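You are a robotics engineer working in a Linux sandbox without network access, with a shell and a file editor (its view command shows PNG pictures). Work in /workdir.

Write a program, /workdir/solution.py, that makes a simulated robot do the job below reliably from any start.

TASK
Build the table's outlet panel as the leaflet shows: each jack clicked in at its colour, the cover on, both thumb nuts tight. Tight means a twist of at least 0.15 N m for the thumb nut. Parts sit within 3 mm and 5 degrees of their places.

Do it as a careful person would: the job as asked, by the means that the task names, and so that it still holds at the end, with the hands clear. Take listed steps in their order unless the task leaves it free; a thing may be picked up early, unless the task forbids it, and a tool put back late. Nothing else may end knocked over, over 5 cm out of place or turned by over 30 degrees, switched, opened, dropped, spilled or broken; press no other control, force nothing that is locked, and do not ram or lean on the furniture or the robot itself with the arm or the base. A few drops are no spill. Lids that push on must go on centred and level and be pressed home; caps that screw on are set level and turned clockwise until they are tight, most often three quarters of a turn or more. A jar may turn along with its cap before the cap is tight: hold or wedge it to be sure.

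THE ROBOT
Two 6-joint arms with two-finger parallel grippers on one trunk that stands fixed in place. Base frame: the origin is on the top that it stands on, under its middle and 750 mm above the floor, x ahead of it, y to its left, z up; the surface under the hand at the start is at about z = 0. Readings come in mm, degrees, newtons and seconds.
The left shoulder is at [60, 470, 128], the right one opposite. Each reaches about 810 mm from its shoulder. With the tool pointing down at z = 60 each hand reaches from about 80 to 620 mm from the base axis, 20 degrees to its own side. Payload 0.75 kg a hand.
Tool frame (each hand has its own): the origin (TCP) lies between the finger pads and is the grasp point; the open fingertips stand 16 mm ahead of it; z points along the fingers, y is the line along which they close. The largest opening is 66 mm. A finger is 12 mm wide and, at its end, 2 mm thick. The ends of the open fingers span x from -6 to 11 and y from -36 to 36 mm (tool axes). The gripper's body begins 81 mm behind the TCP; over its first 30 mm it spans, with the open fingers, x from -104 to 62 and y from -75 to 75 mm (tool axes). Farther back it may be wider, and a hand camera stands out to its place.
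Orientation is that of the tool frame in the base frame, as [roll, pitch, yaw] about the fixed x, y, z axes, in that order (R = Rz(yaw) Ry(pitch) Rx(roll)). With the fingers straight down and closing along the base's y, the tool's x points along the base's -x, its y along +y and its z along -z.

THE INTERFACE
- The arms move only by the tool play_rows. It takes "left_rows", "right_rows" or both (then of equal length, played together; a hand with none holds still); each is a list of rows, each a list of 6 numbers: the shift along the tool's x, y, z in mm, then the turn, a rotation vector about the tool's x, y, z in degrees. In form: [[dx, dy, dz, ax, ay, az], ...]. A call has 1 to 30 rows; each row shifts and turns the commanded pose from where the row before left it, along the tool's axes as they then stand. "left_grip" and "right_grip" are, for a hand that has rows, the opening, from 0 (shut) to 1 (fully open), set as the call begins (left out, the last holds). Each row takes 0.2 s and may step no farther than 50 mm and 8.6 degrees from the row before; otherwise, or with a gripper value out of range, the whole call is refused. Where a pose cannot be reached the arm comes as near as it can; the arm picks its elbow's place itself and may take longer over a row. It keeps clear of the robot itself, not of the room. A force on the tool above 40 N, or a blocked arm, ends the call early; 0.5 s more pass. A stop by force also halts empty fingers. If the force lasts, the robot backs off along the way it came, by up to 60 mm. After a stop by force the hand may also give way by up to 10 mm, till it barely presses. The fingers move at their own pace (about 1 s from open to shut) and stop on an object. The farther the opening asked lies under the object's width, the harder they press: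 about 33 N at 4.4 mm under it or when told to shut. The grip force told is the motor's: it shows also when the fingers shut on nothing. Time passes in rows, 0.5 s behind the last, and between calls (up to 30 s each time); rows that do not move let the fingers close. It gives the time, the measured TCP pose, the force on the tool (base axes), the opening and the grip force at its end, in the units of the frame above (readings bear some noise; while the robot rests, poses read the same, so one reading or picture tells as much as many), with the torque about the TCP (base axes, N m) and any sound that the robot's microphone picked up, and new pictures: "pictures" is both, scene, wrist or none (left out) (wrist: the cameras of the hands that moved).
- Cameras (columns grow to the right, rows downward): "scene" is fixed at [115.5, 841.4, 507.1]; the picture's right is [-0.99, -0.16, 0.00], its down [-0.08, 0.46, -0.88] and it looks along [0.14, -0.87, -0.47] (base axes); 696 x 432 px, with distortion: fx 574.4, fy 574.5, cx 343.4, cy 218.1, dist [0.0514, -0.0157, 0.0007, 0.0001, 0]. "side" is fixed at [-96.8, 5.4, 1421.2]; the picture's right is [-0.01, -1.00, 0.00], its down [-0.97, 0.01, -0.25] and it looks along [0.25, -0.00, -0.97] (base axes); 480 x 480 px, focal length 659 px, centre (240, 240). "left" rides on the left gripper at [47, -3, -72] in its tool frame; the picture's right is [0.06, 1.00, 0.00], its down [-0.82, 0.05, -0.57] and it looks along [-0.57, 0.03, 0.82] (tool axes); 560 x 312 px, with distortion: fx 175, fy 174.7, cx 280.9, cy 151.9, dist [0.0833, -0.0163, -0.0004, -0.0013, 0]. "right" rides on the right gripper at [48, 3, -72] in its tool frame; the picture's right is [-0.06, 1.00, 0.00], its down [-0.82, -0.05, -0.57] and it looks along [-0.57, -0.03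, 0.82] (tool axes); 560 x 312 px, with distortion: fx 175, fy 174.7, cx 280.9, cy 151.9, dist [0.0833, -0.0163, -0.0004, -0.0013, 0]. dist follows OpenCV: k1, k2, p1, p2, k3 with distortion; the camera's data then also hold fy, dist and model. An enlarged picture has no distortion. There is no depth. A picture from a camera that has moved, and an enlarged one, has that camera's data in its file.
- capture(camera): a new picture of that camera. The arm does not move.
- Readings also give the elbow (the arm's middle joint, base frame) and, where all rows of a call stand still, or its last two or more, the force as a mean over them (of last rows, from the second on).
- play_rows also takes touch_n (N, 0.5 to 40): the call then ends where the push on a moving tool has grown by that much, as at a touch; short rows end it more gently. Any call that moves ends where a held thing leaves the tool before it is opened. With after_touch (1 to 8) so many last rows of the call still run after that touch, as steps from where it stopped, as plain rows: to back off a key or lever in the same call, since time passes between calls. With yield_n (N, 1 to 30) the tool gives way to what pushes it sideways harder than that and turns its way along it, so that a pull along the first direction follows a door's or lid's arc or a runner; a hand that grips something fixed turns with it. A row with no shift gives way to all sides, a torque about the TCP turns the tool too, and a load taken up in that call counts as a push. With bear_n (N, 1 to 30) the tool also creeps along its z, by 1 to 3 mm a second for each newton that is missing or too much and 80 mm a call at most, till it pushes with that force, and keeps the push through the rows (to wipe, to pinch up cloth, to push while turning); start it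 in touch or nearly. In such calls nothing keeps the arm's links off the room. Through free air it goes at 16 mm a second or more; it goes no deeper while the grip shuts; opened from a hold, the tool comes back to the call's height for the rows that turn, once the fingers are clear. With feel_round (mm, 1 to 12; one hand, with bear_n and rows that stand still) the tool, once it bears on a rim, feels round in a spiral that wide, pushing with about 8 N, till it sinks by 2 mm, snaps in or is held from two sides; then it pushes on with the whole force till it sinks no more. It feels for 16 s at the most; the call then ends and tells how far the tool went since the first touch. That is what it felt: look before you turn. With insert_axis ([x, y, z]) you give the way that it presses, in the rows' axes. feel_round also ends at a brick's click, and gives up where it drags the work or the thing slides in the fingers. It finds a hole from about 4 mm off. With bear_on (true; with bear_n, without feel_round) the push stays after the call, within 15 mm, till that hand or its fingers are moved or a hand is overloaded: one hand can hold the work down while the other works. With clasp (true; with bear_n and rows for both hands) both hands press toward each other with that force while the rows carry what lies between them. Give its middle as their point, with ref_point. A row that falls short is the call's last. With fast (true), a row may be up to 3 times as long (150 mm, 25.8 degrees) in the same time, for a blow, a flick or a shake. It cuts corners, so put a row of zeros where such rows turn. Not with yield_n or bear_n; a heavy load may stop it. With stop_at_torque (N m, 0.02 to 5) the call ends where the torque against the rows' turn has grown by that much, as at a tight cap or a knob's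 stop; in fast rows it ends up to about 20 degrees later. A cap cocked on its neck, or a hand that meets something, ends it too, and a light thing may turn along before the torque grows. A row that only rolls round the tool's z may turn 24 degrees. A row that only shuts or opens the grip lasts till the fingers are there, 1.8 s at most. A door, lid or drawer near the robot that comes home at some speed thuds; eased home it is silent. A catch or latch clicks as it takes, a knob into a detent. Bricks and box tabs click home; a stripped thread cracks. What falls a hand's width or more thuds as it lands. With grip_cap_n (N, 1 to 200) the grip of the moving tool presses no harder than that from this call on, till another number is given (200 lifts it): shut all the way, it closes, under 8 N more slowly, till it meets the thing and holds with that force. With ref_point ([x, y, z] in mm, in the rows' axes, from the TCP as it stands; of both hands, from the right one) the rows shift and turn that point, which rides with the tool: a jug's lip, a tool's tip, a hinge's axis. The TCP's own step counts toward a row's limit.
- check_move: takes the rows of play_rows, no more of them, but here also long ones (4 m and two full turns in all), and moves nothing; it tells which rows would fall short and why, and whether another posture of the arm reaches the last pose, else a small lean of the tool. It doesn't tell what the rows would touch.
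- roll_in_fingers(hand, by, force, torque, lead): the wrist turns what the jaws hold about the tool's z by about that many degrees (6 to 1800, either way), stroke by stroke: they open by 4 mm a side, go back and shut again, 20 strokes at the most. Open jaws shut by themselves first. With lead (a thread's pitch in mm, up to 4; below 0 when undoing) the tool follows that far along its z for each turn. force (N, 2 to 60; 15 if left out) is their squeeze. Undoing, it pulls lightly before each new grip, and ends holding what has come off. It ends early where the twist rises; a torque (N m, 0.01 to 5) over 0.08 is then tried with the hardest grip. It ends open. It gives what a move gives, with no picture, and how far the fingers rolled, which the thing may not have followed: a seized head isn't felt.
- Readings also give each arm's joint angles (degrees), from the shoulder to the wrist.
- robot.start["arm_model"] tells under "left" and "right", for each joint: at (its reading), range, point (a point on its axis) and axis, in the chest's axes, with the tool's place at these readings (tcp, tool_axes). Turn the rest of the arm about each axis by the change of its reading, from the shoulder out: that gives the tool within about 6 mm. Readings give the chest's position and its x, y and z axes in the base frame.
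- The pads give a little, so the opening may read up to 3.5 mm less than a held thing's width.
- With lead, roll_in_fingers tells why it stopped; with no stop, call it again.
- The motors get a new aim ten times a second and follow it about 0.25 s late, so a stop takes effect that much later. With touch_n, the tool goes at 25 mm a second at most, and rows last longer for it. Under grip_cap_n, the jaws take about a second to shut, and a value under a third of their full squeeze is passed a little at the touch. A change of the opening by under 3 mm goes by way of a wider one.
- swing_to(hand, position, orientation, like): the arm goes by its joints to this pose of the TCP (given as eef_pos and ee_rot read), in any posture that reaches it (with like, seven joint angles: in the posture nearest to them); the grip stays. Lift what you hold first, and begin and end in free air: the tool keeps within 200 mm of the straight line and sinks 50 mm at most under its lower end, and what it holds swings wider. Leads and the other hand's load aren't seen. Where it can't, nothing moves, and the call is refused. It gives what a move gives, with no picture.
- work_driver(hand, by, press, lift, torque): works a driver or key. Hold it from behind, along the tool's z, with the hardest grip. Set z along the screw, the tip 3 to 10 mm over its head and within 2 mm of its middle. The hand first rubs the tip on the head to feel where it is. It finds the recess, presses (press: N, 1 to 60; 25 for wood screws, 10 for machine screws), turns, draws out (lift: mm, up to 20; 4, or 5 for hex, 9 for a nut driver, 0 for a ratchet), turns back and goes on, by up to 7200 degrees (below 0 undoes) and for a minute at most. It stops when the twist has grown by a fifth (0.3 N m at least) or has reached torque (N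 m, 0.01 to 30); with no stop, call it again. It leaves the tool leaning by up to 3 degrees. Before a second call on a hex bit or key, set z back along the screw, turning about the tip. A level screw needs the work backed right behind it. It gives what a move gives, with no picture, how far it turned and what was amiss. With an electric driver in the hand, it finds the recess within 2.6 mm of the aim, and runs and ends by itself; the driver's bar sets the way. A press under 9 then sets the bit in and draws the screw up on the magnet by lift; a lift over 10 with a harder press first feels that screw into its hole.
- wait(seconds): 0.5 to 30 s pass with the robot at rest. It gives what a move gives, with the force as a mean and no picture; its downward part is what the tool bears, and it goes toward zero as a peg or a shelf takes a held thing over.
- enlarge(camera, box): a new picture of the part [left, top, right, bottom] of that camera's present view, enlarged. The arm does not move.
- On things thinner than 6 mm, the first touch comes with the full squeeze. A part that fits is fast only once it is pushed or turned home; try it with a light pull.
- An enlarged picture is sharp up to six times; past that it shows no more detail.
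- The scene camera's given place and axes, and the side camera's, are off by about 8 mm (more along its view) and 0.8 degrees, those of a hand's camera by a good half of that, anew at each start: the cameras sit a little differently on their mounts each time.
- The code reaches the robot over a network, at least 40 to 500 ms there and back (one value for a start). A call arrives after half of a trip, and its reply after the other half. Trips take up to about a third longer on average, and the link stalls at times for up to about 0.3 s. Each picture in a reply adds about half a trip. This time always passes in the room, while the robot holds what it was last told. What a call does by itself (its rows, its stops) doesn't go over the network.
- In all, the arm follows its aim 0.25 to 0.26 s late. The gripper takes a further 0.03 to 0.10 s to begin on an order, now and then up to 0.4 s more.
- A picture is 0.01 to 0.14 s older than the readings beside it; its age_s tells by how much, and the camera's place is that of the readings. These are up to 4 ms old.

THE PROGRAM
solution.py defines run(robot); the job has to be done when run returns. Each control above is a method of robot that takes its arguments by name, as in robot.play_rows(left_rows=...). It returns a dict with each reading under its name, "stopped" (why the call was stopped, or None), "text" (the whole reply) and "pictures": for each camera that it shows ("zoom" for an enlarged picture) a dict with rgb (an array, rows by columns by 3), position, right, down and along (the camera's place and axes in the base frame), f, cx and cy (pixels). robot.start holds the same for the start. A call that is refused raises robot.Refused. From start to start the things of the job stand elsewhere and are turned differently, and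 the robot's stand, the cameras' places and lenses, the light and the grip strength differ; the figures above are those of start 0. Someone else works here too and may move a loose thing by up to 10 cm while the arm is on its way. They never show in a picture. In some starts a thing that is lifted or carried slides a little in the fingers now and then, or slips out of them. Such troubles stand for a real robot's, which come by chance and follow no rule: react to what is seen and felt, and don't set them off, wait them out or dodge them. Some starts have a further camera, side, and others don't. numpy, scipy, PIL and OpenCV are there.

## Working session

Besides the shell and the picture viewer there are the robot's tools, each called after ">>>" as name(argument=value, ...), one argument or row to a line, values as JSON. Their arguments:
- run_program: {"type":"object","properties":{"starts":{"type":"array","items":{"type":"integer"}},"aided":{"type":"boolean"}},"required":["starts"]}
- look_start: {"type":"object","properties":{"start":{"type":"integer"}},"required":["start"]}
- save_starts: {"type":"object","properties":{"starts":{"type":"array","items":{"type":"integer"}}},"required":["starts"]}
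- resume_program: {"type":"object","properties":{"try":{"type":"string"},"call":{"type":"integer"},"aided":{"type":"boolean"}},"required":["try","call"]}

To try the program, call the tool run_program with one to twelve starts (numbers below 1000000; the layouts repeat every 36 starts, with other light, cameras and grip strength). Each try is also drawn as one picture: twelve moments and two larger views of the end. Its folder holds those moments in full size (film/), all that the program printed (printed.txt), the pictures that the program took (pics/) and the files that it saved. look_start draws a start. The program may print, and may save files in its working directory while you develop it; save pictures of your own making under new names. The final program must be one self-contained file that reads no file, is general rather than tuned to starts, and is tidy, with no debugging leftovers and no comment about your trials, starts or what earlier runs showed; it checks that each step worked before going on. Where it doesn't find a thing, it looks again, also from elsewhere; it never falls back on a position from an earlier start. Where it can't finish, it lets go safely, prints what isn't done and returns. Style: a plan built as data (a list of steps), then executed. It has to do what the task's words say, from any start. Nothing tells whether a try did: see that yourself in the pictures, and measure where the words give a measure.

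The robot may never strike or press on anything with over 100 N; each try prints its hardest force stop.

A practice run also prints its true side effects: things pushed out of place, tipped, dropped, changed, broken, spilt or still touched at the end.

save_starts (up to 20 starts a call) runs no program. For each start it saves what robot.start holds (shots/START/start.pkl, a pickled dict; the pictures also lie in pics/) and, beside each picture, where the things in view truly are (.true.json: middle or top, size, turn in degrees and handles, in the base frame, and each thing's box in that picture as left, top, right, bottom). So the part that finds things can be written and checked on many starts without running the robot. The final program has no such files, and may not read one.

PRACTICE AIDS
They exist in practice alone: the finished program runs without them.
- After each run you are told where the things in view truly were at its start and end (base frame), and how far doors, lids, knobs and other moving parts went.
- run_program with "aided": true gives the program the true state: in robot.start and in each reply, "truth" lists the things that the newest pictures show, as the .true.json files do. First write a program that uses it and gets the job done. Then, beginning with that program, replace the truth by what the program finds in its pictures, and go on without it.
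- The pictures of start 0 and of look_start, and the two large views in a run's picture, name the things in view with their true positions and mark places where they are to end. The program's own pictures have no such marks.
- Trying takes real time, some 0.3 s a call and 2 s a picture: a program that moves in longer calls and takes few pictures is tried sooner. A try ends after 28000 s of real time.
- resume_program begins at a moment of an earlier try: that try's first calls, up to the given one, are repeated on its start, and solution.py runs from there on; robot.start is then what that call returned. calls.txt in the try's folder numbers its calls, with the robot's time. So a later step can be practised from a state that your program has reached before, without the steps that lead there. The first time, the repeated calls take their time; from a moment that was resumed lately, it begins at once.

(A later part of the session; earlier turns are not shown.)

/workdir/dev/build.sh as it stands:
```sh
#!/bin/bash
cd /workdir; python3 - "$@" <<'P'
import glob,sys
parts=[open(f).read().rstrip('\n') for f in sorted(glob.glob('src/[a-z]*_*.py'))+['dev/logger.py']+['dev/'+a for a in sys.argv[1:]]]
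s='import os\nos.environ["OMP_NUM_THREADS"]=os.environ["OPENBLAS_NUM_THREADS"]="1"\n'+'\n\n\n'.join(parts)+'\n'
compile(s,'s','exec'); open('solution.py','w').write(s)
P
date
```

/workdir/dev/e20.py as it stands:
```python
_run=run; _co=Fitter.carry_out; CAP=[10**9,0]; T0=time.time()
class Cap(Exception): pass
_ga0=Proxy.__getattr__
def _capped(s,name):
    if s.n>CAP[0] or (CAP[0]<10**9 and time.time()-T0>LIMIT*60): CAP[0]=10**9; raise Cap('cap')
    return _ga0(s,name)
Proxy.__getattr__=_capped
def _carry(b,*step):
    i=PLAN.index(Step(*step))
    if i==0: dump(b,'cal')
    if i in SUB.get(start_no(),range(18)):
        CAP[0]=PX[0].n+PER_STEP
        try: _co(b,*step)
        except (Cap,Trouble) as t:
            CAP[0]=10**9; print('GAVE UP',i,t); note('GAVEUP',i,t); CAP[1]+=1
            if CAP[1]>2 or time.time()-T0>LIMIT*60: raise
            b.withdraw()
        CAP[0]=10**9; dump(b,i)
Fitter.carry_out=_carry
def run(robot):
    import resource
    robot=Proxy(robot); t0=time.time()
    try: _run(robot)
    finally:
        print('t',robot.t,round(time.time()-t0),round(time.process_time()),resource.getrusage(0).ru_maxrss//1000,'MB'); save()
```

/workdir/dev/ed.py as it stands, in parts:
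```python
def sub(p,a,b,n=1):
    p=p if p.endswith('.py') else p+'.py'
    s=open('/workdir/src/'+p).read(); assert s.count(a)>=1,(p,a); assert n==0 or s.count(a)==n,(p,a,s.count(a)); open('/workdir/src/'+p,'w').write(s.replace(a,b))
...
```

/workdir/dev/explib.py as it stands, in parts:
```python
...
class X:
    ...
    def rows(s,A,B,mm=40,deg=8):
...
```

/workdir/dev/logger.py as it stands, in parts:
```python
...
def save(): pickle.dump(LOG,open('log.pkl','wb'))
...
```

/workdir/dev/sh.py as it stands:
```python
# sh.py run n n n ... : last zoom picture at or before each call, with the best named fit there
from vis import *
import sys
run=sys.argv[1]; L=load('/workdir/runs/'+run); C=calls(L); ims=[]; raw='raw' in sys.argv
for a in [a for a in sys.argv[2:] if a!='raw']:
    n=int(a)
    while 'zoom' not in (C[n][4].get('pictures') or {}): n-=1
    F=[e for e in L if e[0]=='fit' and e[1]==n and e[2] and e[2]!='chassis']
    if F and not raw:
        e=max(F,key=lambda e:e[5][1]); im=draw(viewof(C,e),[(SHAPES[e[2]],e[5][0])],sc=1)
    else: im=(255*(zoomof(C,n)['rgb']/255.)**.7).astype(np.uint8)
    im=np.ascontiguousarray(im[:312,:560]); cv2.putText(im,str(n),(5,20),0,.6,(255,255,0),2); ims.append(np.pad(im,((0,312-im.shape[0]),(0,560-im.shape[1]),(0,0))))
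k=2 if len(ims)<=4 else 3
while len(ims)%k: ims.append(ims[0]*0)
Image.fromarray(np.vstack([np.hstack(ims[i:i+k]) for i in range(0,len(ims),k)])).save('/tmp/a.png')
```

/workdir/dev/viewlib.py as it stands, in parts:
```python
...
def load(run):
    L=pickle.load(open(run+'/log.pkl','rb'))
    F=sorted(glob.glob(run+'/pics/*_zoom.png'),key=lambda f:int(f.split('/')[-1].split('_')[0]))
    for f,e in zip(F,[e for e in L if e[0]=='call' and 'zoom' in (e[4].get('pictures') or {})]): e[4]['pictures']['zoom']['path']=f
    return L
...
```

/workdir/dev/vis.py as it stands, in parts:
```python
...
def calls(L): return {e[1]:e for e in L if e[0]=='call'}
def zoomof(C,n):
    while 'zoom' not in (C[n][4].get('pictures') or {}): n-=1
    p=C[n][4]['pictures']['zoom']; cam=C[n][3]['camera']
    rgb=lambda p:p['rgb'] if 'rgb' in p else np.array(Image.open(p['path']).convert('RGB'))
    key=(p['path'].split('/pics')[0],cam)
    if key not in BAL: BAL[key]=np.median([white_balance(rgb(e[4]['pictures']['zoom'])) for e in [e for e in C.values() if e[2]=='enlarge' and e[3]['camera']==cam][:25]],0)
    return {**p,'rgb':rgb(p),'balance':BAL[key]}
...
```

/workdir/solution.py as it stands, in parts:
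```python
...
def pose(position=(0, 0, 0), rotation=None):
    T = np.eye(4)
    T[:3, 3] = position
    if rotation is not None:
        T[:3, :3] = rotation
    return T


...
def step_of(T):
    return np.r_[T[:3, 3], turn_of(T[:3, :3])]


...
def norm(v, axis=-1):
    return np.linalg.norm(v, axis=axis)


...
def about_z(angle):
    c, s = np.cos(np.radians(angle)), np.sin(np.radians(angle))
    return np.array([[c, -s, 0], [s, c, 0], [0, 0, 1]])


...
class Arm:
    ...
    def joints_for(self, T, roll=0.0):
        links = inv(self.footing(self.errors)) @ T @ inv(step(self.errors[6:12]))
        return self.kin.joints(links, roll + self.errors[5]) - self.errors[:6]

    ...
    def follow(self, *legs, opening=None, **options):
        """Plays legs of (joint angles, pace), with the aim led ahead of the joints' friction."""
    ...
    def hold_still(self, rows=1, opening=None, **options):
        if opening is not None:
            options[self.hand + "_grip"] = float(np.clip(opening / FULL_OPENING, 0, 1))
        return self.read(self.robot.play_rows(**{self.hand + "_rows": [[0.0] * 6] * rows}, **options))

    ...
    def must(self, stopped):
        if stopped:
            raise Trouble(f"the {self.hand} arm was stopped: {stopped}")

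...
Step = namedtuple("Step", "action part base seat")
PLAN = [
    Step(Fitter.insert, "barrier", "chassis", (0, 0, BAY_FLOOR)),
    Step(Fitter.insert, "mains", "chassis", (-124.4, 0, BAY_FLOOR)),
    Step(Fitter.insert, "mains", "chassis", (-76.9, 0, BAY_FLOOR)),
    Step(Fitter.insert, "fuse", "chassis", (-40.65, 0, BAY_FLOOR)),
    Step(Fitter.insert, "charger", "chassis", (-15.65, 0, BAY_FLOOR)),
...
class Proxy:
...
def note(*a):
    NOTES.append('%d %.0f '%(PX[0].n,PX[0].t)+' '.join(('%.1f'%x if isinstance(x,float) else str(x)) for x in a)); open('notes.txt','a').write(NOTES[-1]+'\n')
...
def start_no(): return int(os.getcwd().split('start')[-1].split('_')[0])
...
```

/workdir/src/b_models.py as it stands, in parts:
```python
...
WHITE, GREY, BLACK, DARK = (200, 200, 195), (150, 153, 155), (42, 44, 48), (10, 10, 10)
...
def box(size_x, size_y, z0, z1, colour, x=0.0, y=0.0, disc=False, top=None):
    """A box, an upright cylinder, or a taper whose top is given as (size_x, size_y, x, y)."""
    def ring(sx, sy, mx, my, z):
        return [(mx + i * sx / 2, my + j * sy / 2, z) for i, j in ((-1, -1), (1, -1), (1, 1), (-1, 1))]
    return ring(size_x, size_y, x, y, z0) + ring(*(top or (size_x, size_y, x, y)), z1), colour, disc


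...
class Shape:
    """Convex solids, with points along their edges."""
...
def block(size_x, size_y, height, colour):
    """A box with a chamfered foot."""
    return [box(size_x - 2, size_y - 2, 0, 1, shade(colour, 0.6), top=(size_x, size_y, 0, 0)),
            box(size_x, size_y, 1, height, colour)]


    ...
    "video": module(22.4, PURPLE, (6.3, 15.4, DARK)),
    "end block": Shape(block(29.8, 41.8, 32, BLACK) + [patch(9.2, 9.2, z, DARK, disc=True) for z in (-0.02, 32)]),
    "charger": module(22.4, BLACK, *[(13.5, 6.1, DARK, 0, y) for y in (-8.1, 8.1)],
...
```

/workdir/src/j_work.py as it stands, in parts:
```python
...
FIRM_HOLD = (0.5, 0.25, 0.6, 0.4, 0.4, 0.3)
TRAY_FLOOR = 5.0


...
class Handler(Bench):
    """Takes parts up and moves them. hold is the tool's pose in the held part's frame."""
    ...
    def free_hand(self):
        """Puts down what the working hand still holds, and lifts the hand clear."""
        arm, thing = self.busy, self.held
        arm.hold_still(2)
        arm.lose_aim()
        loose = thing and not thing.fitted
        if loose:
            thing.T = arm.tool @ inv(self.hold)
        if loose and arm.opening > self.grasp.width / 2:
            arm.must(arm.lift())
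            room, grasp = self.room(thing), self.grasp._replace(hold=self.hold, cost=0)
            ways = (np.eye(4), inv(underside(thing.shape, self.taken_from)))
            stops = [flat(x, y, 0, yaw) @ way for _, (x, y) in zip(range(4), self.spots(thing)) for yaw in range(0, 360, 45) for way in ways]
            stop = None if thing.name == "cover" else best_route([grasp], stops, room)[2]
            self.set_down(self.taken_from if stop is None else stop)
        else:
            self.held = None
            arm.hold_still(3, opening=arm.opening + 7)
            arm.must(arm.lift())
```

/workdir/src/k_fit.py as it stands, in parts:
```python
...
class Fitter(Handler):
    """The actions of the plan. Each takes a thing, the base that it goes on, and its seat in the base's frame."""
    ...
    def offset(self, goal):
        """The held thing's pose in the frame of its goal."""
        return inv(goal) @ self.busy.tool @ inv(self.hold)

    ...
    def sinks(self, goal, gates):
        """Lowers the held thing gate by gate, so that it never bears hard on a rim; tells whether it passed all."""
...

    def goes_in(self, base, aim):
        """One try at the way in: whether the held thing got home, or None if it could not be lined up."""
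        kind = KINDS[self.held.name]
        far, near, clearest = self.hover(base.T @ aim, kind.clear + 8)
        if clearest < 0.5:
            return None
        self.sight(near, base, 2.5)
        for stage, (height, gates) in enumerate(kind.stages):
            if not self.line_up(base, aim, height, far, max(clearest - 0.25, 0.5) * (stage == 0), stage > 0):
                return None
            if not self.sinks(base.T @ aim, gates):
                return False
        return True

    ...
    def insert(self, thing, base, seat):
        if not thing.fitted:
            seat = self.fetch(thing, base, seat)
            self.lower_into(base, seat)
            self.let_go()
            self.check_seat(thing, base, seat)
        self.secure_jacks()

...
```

```bash
cd /workdir && cat runs/02[017]_start*/notes.txt | grep " down " | grep -v "end block" | grep -E "False|None" | cut -d' ' -f3- | cut -c1-120 | sort | head -70; echo; cat runs/02[017]_start*/notes.txt | grep " down " | sed -E 's/^[0-9]+ [0-9]+ down ([a-z ]+) \[.*(True|False|None)$/\1 \2/' | sort | uniq -c
```

```text
down barrier [0. 0.] [ 0.5  3.1 10.1  0.7 -0.2  0.4] [6.6, -12.4, 12.7] False
down barrier [0. 0.] [ 1.1  0.7 10.2  0.2 -0.6 -0.2] [8.8, -14.3, 11.4] False
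down barrier [0. 0.] [-0.4 -0.1  7.8 -0.3 -0.2  0.1] [2.0, -5.5, 10.3] False
down barrier [0. 0.] [-0.4 -1.6  8.1 -0.6 -0.2 -0.1] [5.5, -11.8, 11.4] False
down barrier [0. 0.] [-0.4 -2.3  8.1 -0.4  0.1  0.2] [2.9, -5.3, 7.7] False
down barrier [0. 0.] [-1.   0.6  9.6 -0.6 -0.1 -0.2] [0.1, -5.2, 10.7] False
down barrier [0. 0.] [-1.5  0.  10.3 -0.5 -0.2 -0.4] [2.7, -10.1, 11.2] False
down barrier [0.2 0.2] [ 0.  -0.6  7.7 -0.7  0.  -0.2] [7.1, -12.1, 10.1] False
down barrier [0.2 0.6] [-0.3 -0.2  8.1 -0.4  0.2 -0.2] [-1.4, 1.0, 6.5] False
down barrier [0.2 0.8] [ 0.6 -1.5  8.3 -0.5  0.2  0. ] [3.0, -8.2, 9.1] False
down barrier [0.2 0.8] [-0.4 -0.5  8.9 -0.3  0.3 -0.2] [1.7, -4.9, 9.4] False
down barrier [0.2 0.8] [-0.6 -0.3  7.9 -0.4 -0.1 -0.2] [4.6, -8.4, 11.2] False
down barrier [0.2 0.8] [-0.7 -0.6  7.  -1.   0.3 -0.4] [3.3, -7.6, 15.8] False
down black carrier [ 0.  -0.2] [ 3.   3.  27.2  0.5 -0.   1.1] [0.6, -0.2, 17.6] None
down black carrier [ 0.  -0.2] [-1.3 -0.6 46.9  0.  -0.2  0.1] [2.6, 2.8, 4.0] None
down black carrier [ 0.  -0.2] [-2.4  3.  33.9  1.3  1.3  0.6] [2.2, 1.3, 22.3] None
down black carrier [0. 0.] [ 0.   0.5 10.  -0.1 -0.1 -0.1] [-1.5, -2.9, 16.3] False
down black carrier [0. 0.] [-0.1  0.9 11.3  0.4  0.5  0.1] [2.2, 2.7, 16.0] False
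down black carrier [0. 0.] [-0.3  0.1  9.7  0.2  0.3  0.1] [2.4, 1.3, 16.5] False
down black carrier [0. 0.] [-0.7 -0.4 12.  -0.1  0.4  0.1] [1.5, 1.9, 15.4] False
down black carrier [0. 0.] [-0.9  2.8 11.3  0.2  0.3 -0.4] [1.5, 2.1, 17.4] False
down black carrier [0. 0.] [-1.   1.8 12.8  0.7  0.6  0.2] [4.4, 3.7, 15.8] False
down black carrier [0. 0.] [-1.1  1.  10.5  0.2  0.3 -0. ] [-3.5, -4.0, 16.2] False
down black carrier [0. 0.] [-1.9  1.  10.3  0.3  0.3  0.5] [1.2, -0.2, 17.8] False
down black carrier [0. 0.] [-2.   0.3 10.1  0.1  0.3  0.3] [0.2, 0.3, 16.8] False
down black carrier [0.2 0. ] [ 0.1 -0.3 11.2 -0.1  0.3  0.2] [0.6, 1.3, 16.3] False
down black carrier [0.4 0.2] [-1.3  3.4 35.8  1.2  1.   0.9] [1.9, 3.0, 25.2] None
down black carrier [0.4 0.2] [-2.   2.2 36.6  0.9  1.6  0.5] [2.0, 2.1, 25.3] None
down black carrier [0.4 0.2] [-2.3  3.6 35.5  1.2  1.2  0.5] [2.0, 0.5, 23.2] None
down charger [0. 0.] [ 0.   0.2  8.4  0.  -0.  -0.1] [1.7, -2.5, 11.0] False
down charger [0. 0.] [ 0.6  0.7  9.8  0.2 -0.1 -0.2] [0.2, -0.5, 8.8] False
down charger [0. 0.] [ 0.6  1.  10.3  0.1 -0.  -0.1] [3.2, -5.1, 13.8] False
down charger [0. 0.] [ 1.1  1.3 10.7  0.5 -0.4  0.4] [6.3, -7.2, 12.8] False
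down charger [0. 0.] [ 1.2  1.  24.3  0.2 -0.2 -0.3] [1.2, -2.0, 4.0] None
down charger [0. 0.] [ 2.3  1.8 11.2  0.4 -0.4 -0.3] [7.1, -7.9, 12.7] False
down charger [0. 0.] [-1.   1.1 16.7  0.1 -0.1  0.4] [2.8, -2.9, 4.0] None
down cover [-0.2  0. ] [ 0.9 -1.8 19.3 -0.4 -0.8  0.1] [9.2, 11.2, 13.2] False
down cover [-0.2  0. ] [ 1.3 -0.7 18.9 -0.1 -0.6 -0.3] [5.0, 4.4, 8.5] False
down cover [0. 0.] [ 0.7 -0.7 11.8  0.  -0.3 -0.4] [6.4, 5.1, 11.3] False
down cover [0. 0.] [ 1.1 -0.4 11.7 -0.3 -0.   0.1] [5.0, 5.1, 11.6] False
down cover [0. 0.] [ 1.4 -1.8 16.3 -0.6 -0.4  0.7] [3.3, 2.5, 16.9] False
down cover [0. 0.] [ 1.9 -2.  21.1 -0.1 -0.6 -0.4] [2.0, 2.7, 11.8] False
down cover [0. 0.] [-0.2 -1.2 27.3 -0.2  0.3  0.2] [1.4, 1.8, 2.8] None
down cover [0. 0.] [-0.9  1.3 28.9 -0.5  0.2 -0.2] [0.3, 0.4, 3.1] None
down cover [0. 0.] [-1.   0.7 20.8  0.1  0.6  0.2] [5.0, 6.6, 11.7] False
down cover [0. 0.] [-1.3  0.8  3.   0.4  0.4 -0. ] [4.1, 2.0, 11.1] False
down cover [0.2 0. ] [-0.   0.8 15.   0.2  0.7 -0. ] [4.7, 2.3, 13.6] False
down fuse [-0.2 -0.2] [ 0.7  0.  17.8 -0.1 -0.4 -0.3] [1.3, -1.6, 3.8] None
down fuse [0. 0.] [ 0.4  0.8  9.6  0.2  0.1 -0.1] [3.4, -3.6, 14.6] False
down fuse [0. 0.] [-0.2 -0.4  9.7 -0.   0.1  0.1] [-0.2, 1.6, 13.3] False
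down fuse [0. 0.] [-0.8 -2.5 10.4 -0.6  0.4  0.2] [8.7, -9.7, 13.7] False
down fuse [0. 0.] [-1.9 -1.5 10.9 -0.5  0.3 -0.8] [7.9, -9.9, 14.9] False
down green jack [0. 0.] [-2.3  0.8 16.5  0.1  0.7 -0.3] [4.5, 5.2, 14.8] False
down mains [0. 0.] [ 0.3 -0.6 16.8 -0.5 -0.7  0.2] [1.4, -0.6, 4.4] None
down mains [0. 0.] [ 0.4  0.8  9.7  0.1 -0.2  0.2] [2.6, -2.8, 13.5] False
down mains [0. 0.] [-0.1  1.  15.8  0.4 -0.7  0. ] [0.4, -0.5, 3.8] None
down mains [0. 0.] [-0.1 -0.6 16.9 -0.1  0.1  0.2] [0.0, 2.3, 4.7] None
down mains [0. 0.] [-0.6 -1.  46.7  0.  -0.  -0. ] [3.1, -3.4, 4.9] None
down mains [0. 0.] [-0.9  0.2  9.9 -0.2  0.3 -0.1] [1.7, -2.0, 12.7] False
down nut [ 0.6 -0.3] [ 0.6 -0.7 15.4 -0.  -0.2  0.3] [1.0, -1.9, 4.7] None
down nut [ 0.6 -0.3] [ 1.7 -1.2 13.3 -0.3  0.1 -0.4] [0.1, -0.9, 3.5] None
down nut [ 0.6 -0.3] [-0.4  2.  16.2  0.3  0.2  0. ] [1.3, -1.1, 4.4] None
down red jack [-0.2  0. ] [ 0.6  0.1 13.7  0.  -0.3 -0.1] [1.5, 2.3, 10.3] False
down red jack [-0.2  0. ] [ 1.3 -1.4 14.3 -0.2 -0.3 -0.2] [5.9, 6.7, 13.7] False
down red jack [-0.2  0. ] [ 1.5  0.3 13.9  0.1 -0.2  0.2] [6.1, 6.8, 12.6] False
down red jack [-0.4  0. ] [ 1.2  0.8 14.2  0.2 -0.4  0.1] [4.5, 6.0, 11.4] False
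down red jack [0. 0.] [ 0.7 -0.6 14.5 -0.2 -0.4 -0.1] [4.9, 6.5, 13.3] False
down red jack [0. 0.] [ 1.  -0.7 14.  -0.1 -0.1  0. ] [6.0, 6.9, 11.8] False
down red jack [0. 0.] [ 1.3  0.5 13.7  0.  -0.2  0.1] [-3.3, -2.6, 7.4] False
down red jack [0. 0.] [ 1.6 -1.9 12.6 -1.  -1.  -0.2] [2.4, 1.1, 19.2] False

     13 barrier False
     30 barrier True
     10 black carrier False
      6 black carrier None
     21 black carrier True
     23 blank True
     18 blue jack True
      5 charger False
      2 charger None
     23 charger True
      9 cover False
      2 cover None
     14 cover True
     48 end block False
      5 end block None
     28 end block True
      4 fuse False
      1 fuse None
     23 fuse True
      1 green jack False
     15 green jack True
      2 mains False
      4 mains None
     47 mains True
      3 nut None
     45 nut True
     11 red jack False
     21 red jack True
     11 video False
      1 video None
     23 video True
      2 white carrier False
     23 white carrier True
      8 yellow jack False
      2 yellow jack None
     18 yellow jack True
```

```bash
cd /workdir && cat sh.py | head -40; awk '$1>=1075 && $1<=1116' runs/027_start17/notes.txt | cut -c1-140
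```

```text
1076 1772 reloc end block 0.83 [ 0.1  0.2  0.3  0.1 -0.3  0. ]
1076 1772 over [ 0.8 -0.3  0.7 -0.1  0.5  0.3]
1079 1777 shut 41.4 41.8 [-1.   0.4  1.  -0.1  0.1  0.3]
1086 1788   wide 0.85 0.85 [ 0.5  0.1  0.2 -0.1  0.5  0.1]
1086 1788   hold 0.85 [ 0.7 -0.1  0.4 -0.1 -0.3  0.1]
1086 1788   chassis 0.88 [ 1.2 -0.5  3.2  0.1 -0.4  0.7]
1088 1792   hold 0.83 [ 0.7 -0.   0.3 -0.1 -0.4  0.1]
1088 1792   chassis 0.91 [-0.6 -0.7  2.7  0.  -0.5  0.1]
1088 1792   miss [ 1.8  0.4 52.2  0.   0.2 -0.1]
1090 1796   hold 0.83 [ 0.7 -0.1  0.2 -0.1 -0.4  0.1]
1090 1796   chassis 0.86 [ 0.1 -0.1  2.2  0.  -0.4 -0. ]
1090 1796   miss [ 1.3 -0.8 52.  -0.2 -0.2 -0.1]
1092 1800   hold 0.83 [ 0.7 -0.   0.3 -0.1 -0.4  0.1]
1092 1800   chassis 0.85 [-0.1  0.   2.6  0.1 -0.4 -0. ]
1092 1800   miss [ 0.7  0.4 50.1  0.1  0.1  0. ]
1095 1805   hold 0.86 [ 0.8 -0.1  0.1 -0.1 -0.4  0.1]
1095 1805   chassis 0.76 [ 0.6 -0.1  1.2 -0.2 -0.5  0. ]
1095 1805   miss [-0.7 -0.5 18.4  0.1 -0.1 -0.1]
1097 1808   hold 0.86 [ 0.8 -0.1  0.1 -0.1 -0.4  0.1]
1097 1808   chassis 0.74 [ 0.2  0.3  1.3 -0.2 -0.5  0. ]
1097 1808   miss [-0.6  0.3 17.6  0.1 -0.  -0.1]
1098 1810 down end block [0. 0.] [ 0.3  0.5  8.9  0.3 -0.2  0.6] [0.2, -0.7, 14.6] False
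1105 1818   wide 0.77 0.88 [ 0.2  0.   0.4 -0.1  1.2  0.1]
1105 1818   hold 0.88 [0. 0. 0. 0. 0. 0.]
1105 1818   chassis 0.89 [-0.6  0.   2.6 -0.  -0.4 -0. ]
1107 1823   hold 0.85 [ 0.1  0.  -0.2  0.  -0.1  0. ]
1107 1823   chassis 0.84 [ 0.2  0.   2.3  0.1 -0.5  0. ]
1107 1823   miss [ 1.4  0.6 51.1  0.1  0.2 -0. ]
1109 1827   hold 0.85 [ 0.  -0.  -0.1 -0.  -0.1 -0. ]
1109 1827   chassis 0.87 [-0.2 -0.   2.2 -0.  -0.5  0. ]
1109 1827   miss [ 0.8  0.  51.2  0.1 -0.2 -0. ]
1112 1832   hold 0.89 [ 0.2 -0.1 -0.4  0.  -0.2  0.1]
1112 1832   chassis 0.78 [-0.2 -0.7 -0.6 -0.1  0.1 -0.3]
1112 1832   miss [ 0.2 -0.6 18.5  0.1 -0.6  0.1]
1114 1835   hold 0.88 [ 0.1 -0.1 -0.4  0.  -0.2  0.1]
1114 1835   chassis 0.79 [ 0.  -0.2 -0.9 -0.1  0.2 -0. ]
1114 1835   miss [ 0.7 -0.1 16.7  0.  -0.2  0.1]
1115 1838 down end block [-0.2 -0.2] [ 0.8  0.3  8.6  0.3 -0.3  0.1] [1.0, -1.8, 12.7] Falsecat: sh.py: No such file or directory
```

```bash
cd /workdir && cat dev/sh.py | head -40; cd dev && python3 sh.py 027_start17 raw 1086 1092 1097 1279
```

```text
# sh.py run n n n ... : last zoom picture at or before each call, with the best named fit there
from vis import *
import sys
run=sys.argv[1]; L=load('/workdir/runs/'+run); C=calls(L); ims=[]; raw='raw' in sys.argv
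for a in [a for a in sys.argv[2:] if a!='raw']:
    n=int(a)
    while 'zoom' not in (C[n][4].get('pictures') or {}): n-=1
    F=[e for e in L if e[0]=='fit' and e[1]==n and e[2] and e[2]!='chassis']
    if F and not raw:
        e=max(F,key=lambda e:e[5][1]); im=draw(viewof(C,e),[(SHAPES[e[2]],e[5][0])],sc=1)
    else: im=(255*(zoomof(C,n)['rgb']/255.)**.7).astype(np.uint8)
    im=np.ascontiguousarray(im[:312,:560]); cv2.putText(im,str(n),(5,20),0,.6,(255,255,0),2); ims.append(np.pad(im,((0,312-im.shape[0]),(0,560-im.shape[1]),(0,0))))
k=2 if len(ims)<=4 else 3
while len(ims)%k: ims.append(ims[0]*0)
Image.fromarray(np.vstack([np.hstack(ims[i:i+k]) for i in range(0,len(ims),k)])).save('/tmp/a.png')
```

View /tmp/a.png

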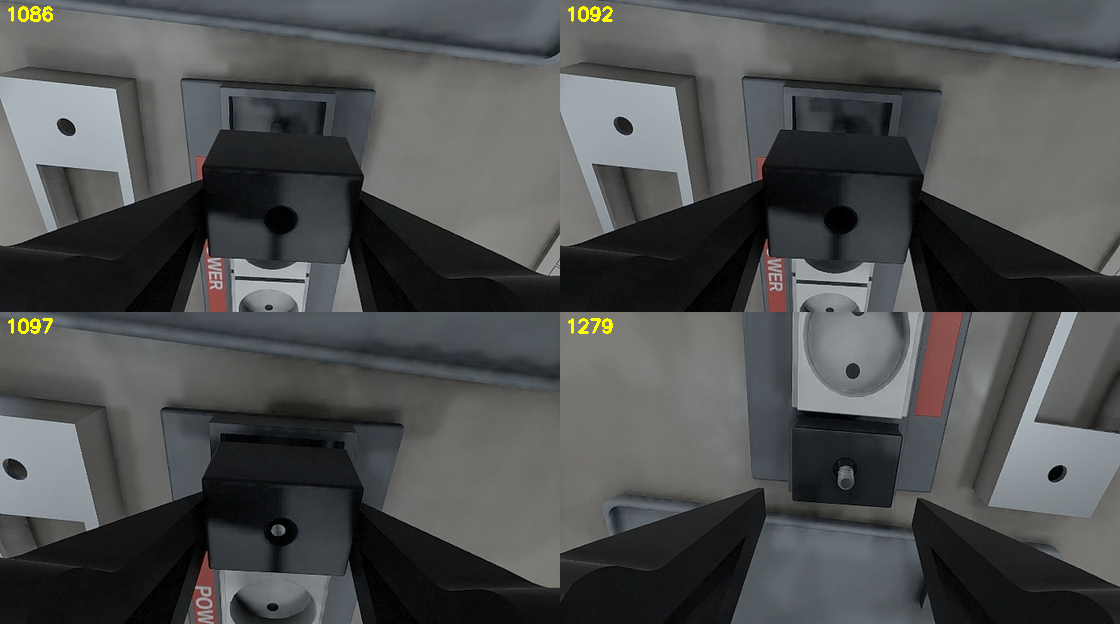

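```bash
cd /workdir && grep -E "ENDS|ROUTE end|TROUBLE|reply" runs/027_start14/notes.txt | cut -c1-150 | tail -20; grep -lE "ENDS end block" runs/*/notes.txt; grep -hE "ENDS end block" runs/02[3-6]*/notes.txt
```

```text
602 926 reply play_rows None [('heard', 'snap')]
627 965 reply play_rows None [('heard', 'snap')]
654 1009 reply play_rows None [('heard', 'snap')]
725 1108 reply play_rows None [('heard', 'snap')]
731 1116 ROUTE end block right 0 41.8 2 True [ 353.2 -241.8] lean 0 0 
744 1140 reply play_rows stopped in row 14 (right hand): the held thing left the tool; the commanded pose is now the measured one []
744 1140 TROUBLE the right arm was stopped: stopped in row 14 (right hand): the held thing left the tool; the commanded pose is now the measured one
765 1210 ENDS end block 0 False 73.2 56.7
1109 1799 ROUTE end block right -39 41.8 22 False [162.  -73.9] lean 179 90 
1141 1882 ROUTE end block left -30 41.8 15 False [170.  20.] lean 90 0 
1171 1965 ENDS end block 0 True 80.9 79.1
1174 1972 ROUTE end block left 0 41.8 3 True [355.4  94.9] lean 0 0 
    reply = self.robot.enlarge(camera=self.hand, box=[float(b) for b in box])
runs/026_start9/notes.txt
runs/027_start14/notes.txt
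runs/027_start9/notes.txt
2581 3350 ENDS end block 0 [np.float32(-0.08978879), np.float32(-0.08978879)] 48.5 42.9
2656 3425 ENDS end block 0 [np.float32(0.060859144), np.float32(0.06085915)] 80.2 85.7
2713 3495 ENDS end block 0 [np.float32(0.18850286), np.float32(0.18850286)] 69.6 65.3
2791 3568 ENDS end block 0 [np.float32(0.090282515), np.float32(0.090282485)] 80.1 86.1
2852 3649 ENDS end block 0 [np.float32(0.4455346), np.float32(0.4455346)] 63.1 74.8
2898 3727 ENDS end block 0 [np.float32(0.4378194), np.float32(0.4378194)] 65.2 81.5
2956 3821 ENDS end block 0 [np.float32(0.46652278), np.float32(0.46652278)] 66.0 61.0
```

```bash
cd /workdir/dev && cat > t105.py <<'E'
from vis import *
import sys
ims=[]
for a in sys.argv[1:]:
    run,n,x,y=a.split(':'); n,x,y=int(n),int(x),int(y)
    L=load('/workdir/runs/'+run); C=calls(L)
    while 'zoom' not in (C[n][4].get('pictures') or {}): n-=1
    im=zoomof(C,n)['rgb'].astype(float)
    im=im[max(y-78,0):y+78,max(x-140,0):x+140] if x else im
    im=(255*np.clip(im/150.,0,1)**.55).astype(np.uint8)
    ims.append(cv2.resize(im,(560,312),interpolation=cv2.INTER_CUBIC))
while len(ims)%2: ims.append(ims[0]*0)
Image.fromarray(np.vstack([np.hstack(ims[i:i+2]) for i in range(0,len(ims),2)])).save('/tmp/a.png')
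E
python3 t105.py 027_start14:765:0:0 027_start14:1122:0:0 027_start14:1141:0:0 027_start14:1148:0:0 027_start17:1084:280:120 027_start17:1097:280:130
```

```text
(no output)
```

View /tmp/a.png

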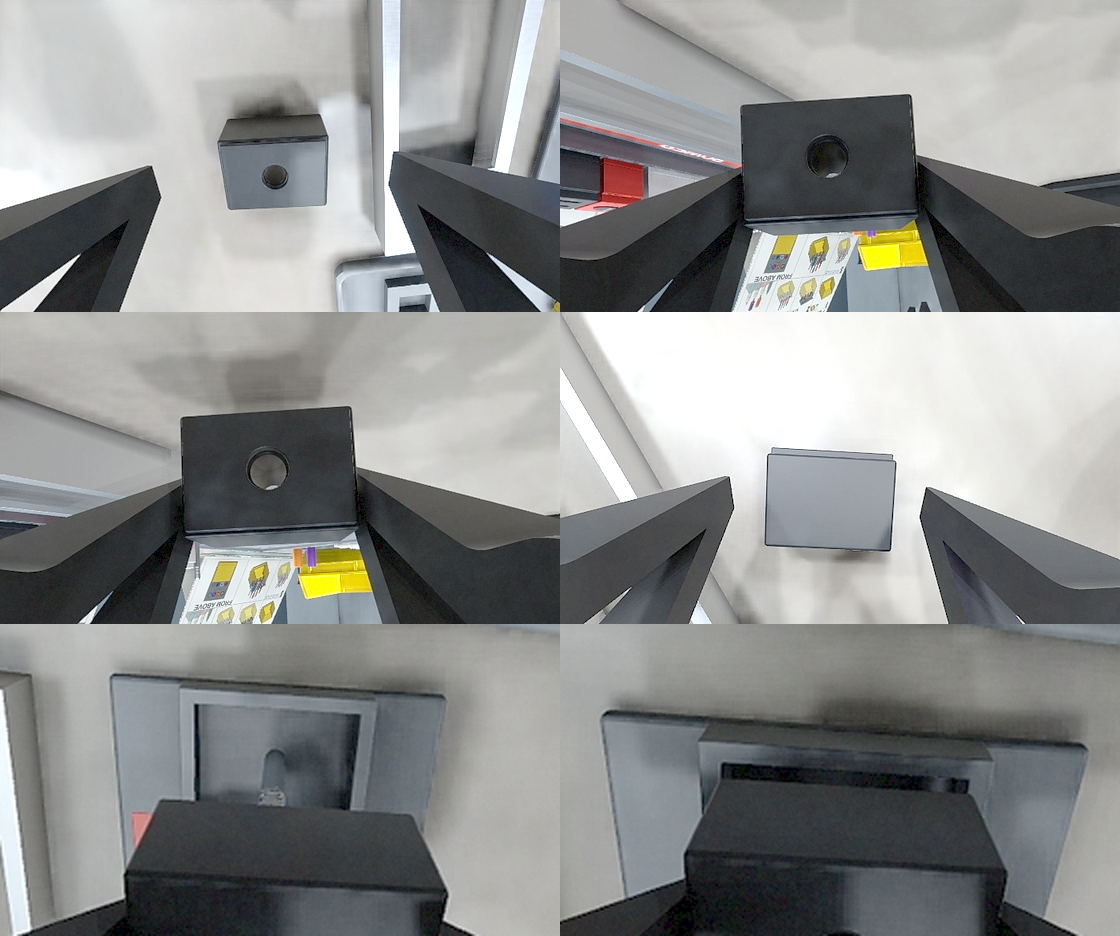

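```bash
cd /workdir && cat dev/ed.py && python3 - <<'E'
import sys; sys.path.insert(0,'dev')
from ed import *
sub('src/j_work.py','''            self.held = None
            arm.hold_still(3, opening=arm.opening + 7)''','''            if loose and thing.name != "cover":
                back = (self.taken_from - thing.T)[:3, 3] * (1, 1, 0)
                thing.T = pose(back * SLIP_LAG / max(norm(back), SLIP_LAG)) @ thing.T
            self.held = None
            arm.hold_still(3, opening=arm.opening + 7)''')
sub('src/j_work.py','TRAY_FLOOR = 5.0','TRAY_FLOOR = 5.0\nSLIP_LAG = 45.0')
sub('src/k_fit.py','''    def goes_in(self, base, aim):''','''    def wriggles_in(self, goal, gates):
        """Slides the held thing round on the rim that it met, in a growing spiral; tells whether it then sinks."""
        arm = self.busy
        spiral = [(*about_z(angle)[:2, 0] * (1.2 + angle / 700), gates[0][0] + 1) for angle in range(0, 1080, 45)]
        arm.must(arm.follow(*[(arm.joints_for(goal @ pose(shift) @ self.hold, arm.wish[5]), 5) for shift in spiral]))
        note("wriggle", step_of(self.offset(goal)), arm.reply[arm.hand + "_force"])
        return self.sinks(goal, gates)

    def goes_in(self, base, aim):''')
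sub('src/k_fit.py','''            if not self.sinks(base.T @ aim, gates):''','''            if not (self.sinks(base.T @ aim, gates) or (stage > 0 and self.wriggles_in(base.T @ aim, gates))):''')
sub('src/b_models.py','''Shape(block(29.8, 41.8, 32, BLACK) + ''','''Shape([box(29.8, 41.8, 0, 32, BLACK)] + ''')
E
cat > dev/e25.py <<'E'
# drops injected: DROP={start:[step indices]}
_hover=Handler.hover; ARM=[False]; DONE=set(); CUR=[None]; RNG=np.random.default_rng(int(time.time())+start_no())
def _h(self,T,height):
    if CUR[0] in DROP.get(start_no(),()) and CUR[0] not in DONE and (height!=14 or RNG.random()<0.3): ARM[0]=self.grasp.width
    try: return _hover(self,T,height)
    finally: ARM[0]=False
Handler.hover=_h
_co2=Fitter.carry_out
def _c2(b,*step):
    CUR[0]=PLAN.index(Step(*step)); _co2(b,*step)
Fitter.carry_out=_c2
_ga=Proxy.__getattr__
def _g(s,name):
    f=_ga(s,name)
    if name!='play_rows': return f
    def g(**k):
        hand='left' if 'left_rows' in k else 'right'; rows=k[hand+'_rows']
        if not ARM[0] or (len(rows)<5 and RNG.random()<0.9): return f(**k)
        w=ARM[0]; ARM[0]=False; DONE.add(CUR[0]); n=int(RNG.integers(0,len(rows)))
        if n: f(**{hand+'_rows':rows[:n]})
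        f(**{hand+'_rows':(rows[n:]+[[0.0]*6]*3)[:3],hand+'_grip':min(1,(w+12)/66)})
        r=f(**{hand+'_rows':[[0.0]*6],hand+'_grip':0.0}); note('DROPPED',CUR[0],n,len(rows),r[hand+'_eef_pos'])
        return {**r,'stopped':'the thing left the tool (injected)'}
    return g
Proxy.__getattr__=_g
E
python3 - <<'E'
import sys; sys.path.insert(0,'/workdir/dev')
from ed import *
sub('/workdir/dev/e20.py','''    try: _run(robot)
    finally:
''','''    import cProfile; pr=cProfile.Profile(time.process_time) if start_no() in PROFILE else None
    try: pr.runcall(_run,robot) if pr else _run(robot)
    finally:
        if pr: pr.dump_stats('prof.out')
''')
E
cat > dev/sub.py <<'E'
SUB={0:[1,2,7,9,10,13,14],1:[0,3,4,8,11,13,14],2:[5,6,7,8,12,13,14],3:[1,3,13,14,15,16],4:[0,2,6,7,10,13,14],5:[4,5,8,11,13,15,17]}
DROP={0:[2,9,10,14],1:[0,4,8,11],2:[6,7,12,13],3:[1,3,15,16],4:[0,2,6,10],5:[4,5,11,17]}
PER_STEP=220; LIMIT=50; PROFILE=[1]
E
dev/build.sh e20.py e25.py sub.py; grep -n "^class \|^# ----" solution.py | head -40
```

```text
def sub(p,a,b,n=1):
    p=p if p.endswith('.py') else p+'.py'
    s=open('/workdir/src/'+p).read(); assert s.count(a)>=1,(p,a); assert n==0 or s.count(a)==n,(p,a,s.count(a)); open('/workdir/src/'+p,'w').write(s.replace(a,b))
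def between(p,a,b,new):
    p=p if p.endswith('.py') else p+'.py'
    s=open('/workdir/src/'+p).read(); i=s.index(a); j=s.index(b,i) if b else len(s); open('/workdir/src/'+p,'w').write(s[:i]+new+s[j:])
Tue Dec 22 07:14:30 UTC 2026
14:# ---------------------------------------------------------------- poses (mm, degrees)
76:# ---------------------------------------------------------------- shapes of the parts
100:class Shape:
259:# ---------------------------------------------------------------- fitting shapes to a picture
278:class Pinhole:
306:class View(Pinhole):
342:class Roughness(Pinhole):
354:class Edges:
466:# ---------------------------------------------------------------- an arm's kinematics
483:class Kinematics:
523:# ---------------------------------------------------------------- moving an arm
536:class Trouble(Exception):
550:class Leaflet:
573:class Arm:
788:# ---------------------------------------------------------------- finding the chassis, and the arms' errors
817:class Calibration:
919:# ---------------------------------------------------------------- finding the parts
924:class Thing:
1140:# ---------------------------------------------------------------- finding a part that has fallen
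1148:class Prism:
1173:class Evidence(Pinhole):
1271:# ---------------------------------------------------------------- choosing grasps
1296:class Room:
1399:# ---------------------------------------------------------------- keeping track of the table
1407:class Bench:
1635:# ---------------------------------------------------------------- handling the parts
1646:class Handler(Bench):
1876:# ---------------------------------------------------------------- fitting the parts
1886:class Fitter(Handler):
2185:# ---------------------------------------------------------------- the plan
2228:class Proxy:
2270:class Cap(Exception): passTraceback (most recent call last):
  File "<stdin>", line 3, in <module>
  File "/workdir/dev/ed.py", line 3, in sub
    s=open('/workdir/src/'+p).read(); assert s.count(a)>=1,(p,a); assert n==0 or s.count(a)==n,(p,a,s.count(a)); open('/workdir/src/'+p,'w').write(s.replace(a,b))
      ~~~~^^^^^^^^^^^^^^^^^^^
FileNotFoundError: [Errno 2] No such file or directory: '/workdir/src/src/j_work.py'
Traceback (most recent call last):
  File "<stdin>", line 3, in <module>
  File "/workdir/dev/ed.py", line 3, in sub
    s=open('/workdir/src/'+p).read(); assert s.count(a)>=1,(p,a); assert n==0 or s.count(a)==n,(p,a,s.count(a)); open('/workdir/src/'+p,'w').write(s.replace(a,b))
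      ~~~~^^^^^^^^^^^^^^^^^^^
FileNotFoundError: [Errno 2] No such file or directory: '/workdir/src//workdir/dev/e20.py'
```

```bash
cd /workdir && python3 - <<'E'
import sys; sys.path.insert(0,'dev')
from ed import *
sub('j_work.py','''            self.held = None
            arm.hold_still(3, opening=arm.opening + 7)''','''            if loose and thing.name != "cover":
                back = (self.taken_from - thing.T)[:3, 3] * (1, 1, 0)
                thing.T = pose(back * SLIP_LAG / max(norm(back), SLIP_LAG)) @ thing.T
            self.held = None
            arm.hold_still(3, opening=arm.opening + 7)''')
sub('j_work.py','TRAY_FLOOR = 5.0','TRAY_FLOOR = 5.0\nSLIP_LAG = 45.0')
sub('k_fit.py','''    def goes_in(self, base, aim):''','''    def wriggles_in(self, goal, gates):
        """Slides the held thing round on the rim that it met, in a growing spiral; tells whether it then sinks."""
        arm = self.busy
        spiral = [(*about_z(angle)[:2, 0] * (1.2 + angle / 700), gates[0][0] + 1) for angle in range(0, 1080, 45)]
        arm.must(arm.follow(*[(arm.joints_for(goal @ pose(shift) @ self.hold, arm.wish[5]), 5) for shift in spiral]))
        note("wriggle", step_of(self.offset(goal)), arm.reply[arm.hand + "_force"])
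        return self.sinks(goal, gates)

    def goes_in(self, base, aim):''')
sub('k_fit.py','''            if not self.sinks(base.T @ aim, gates):''','''            if not (self.sinks(base.T @ aim, gates) or (stage > 0 and self.wriggles_in(base.T @ aim, gates))):''')
sub('../dev/e20.py','''    try: _run(robot)
    finally:
''','''    import cProfile; pr=cProfile.Profile(time.process_time) if start_no() in PROFILE else None
    try: pr.runcall(_run,robot) if pr else _run(robot)
    finally:
        if pr: pr.dump_stats('prof.out')
''')
E
dev/build.sh e20.py e25.py sub.py; cat src/d_kin.py; python3 -m pyflakes solution.py 2>/dev/null | head
```

```text
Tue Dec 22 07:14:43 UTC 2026
# ---------------------------------------------------------------- an arm's kinematics

def about_z(angle):
    c, s = np.cos(np.radians(angle)), np.sin(np.radians(angle))
    return np.array([[c, -s, 0], [s, c, 0], [0, 0, 1]])


def about_y(angle):
    c, s = np.cos(np.radians(angle)), np.sin(np.radians(angle))
    return np.array([[c, 0, s], [0, 1, 0], [-s, 0, c]])


def down(heading, tilt=0.0):
    """The tool pointing down, turned by heading about the vertical and leaning about its closing line."""
    return about_z(heading) @ about_y(180 + tilt)


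class Kinematics:
    """Joint angles are counted about the base's z and y axes, with the arm upright at zero."""

    def __init__(self, start, hand):
        model, used = start["arm_model"][hand], [0, 1, 3, 4, 5, 6]
        at, points, axes, ranges = (np.array(model[k], float)[used] for k in ("at", "point", "axis", "range"))
        T, upright = np.eye(4), []
        for angle, point, axis in zip(at, points, axes):
            upright.append(apply(T, point))
            R = turn(-angle * axis / norm(axis))
            T = T @ pose(point - R @ point, R)
        self.shoulder = np.round(upright[1] + start["chest position"])
        self.upper = (upright[2] - upright[1])[[0, 2]]
        self.fore = upright[4][2] - upright[2][2]
        self.hand = apply(T, model["tcp"])[2] - upright[4][2]
        self.low, self.high = ranges.T

    def tool(self, q):
        swing = about_z(q[0])
        upper, fore = swing @ about_y(q[1]), swing @ about_y(q[1] + q[2])
        R = fore @ about_z(q[3]) @ about_y(q[4]) @ about_z(q[5])
        return pose(self.shoulder + upper[:, [0, 2]] @ self.upper + self.fore * fore[:, 2] + self.hand * R[:, 2], R)

    def joints(self, T, roll=0.0):
        """The elbow-up joint angles of a tool pose, with the last one nearest to roll; NaN beyond reach."""
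        wrist = T[:3, 3] - self.hand * T[:3, 2] - self.shoulder
        out, a, b, c = np.hypot(*wrist[:2]), norm(self.upper), self.fore, norm(wrist)
        if not abs(a - b) < c < a + b:
            return np.full(6, np.nan)
        crook = np.arctan2(*self.upper)
        swing, lift, bend = np.degrees([
            np.arctan2(wrist[1], wrist[0]),
            np.arctan2(out, wrist[2]) - np.arccos((a * a + c * c - b * b) / (2 * a * c)) - crook,
            np.arccos((c * c - a * a - b * b) / (2 * a * b)) + crook])
        R = (about_z(swing) @ about_y(lift + bend)).T @ T[:3, :3]
        twist, nod, last = np.degrees([np.arctan2(R[1, 2], R[0, 2]), np.arccos(np.clip(R[2, 2], -1, 1)),
                                       np.arctan2(R[2, 1], -R[2, 0])])
        return np.array([swing, lift, bend, twist, nod, roll + wrap(last - roll)])
```

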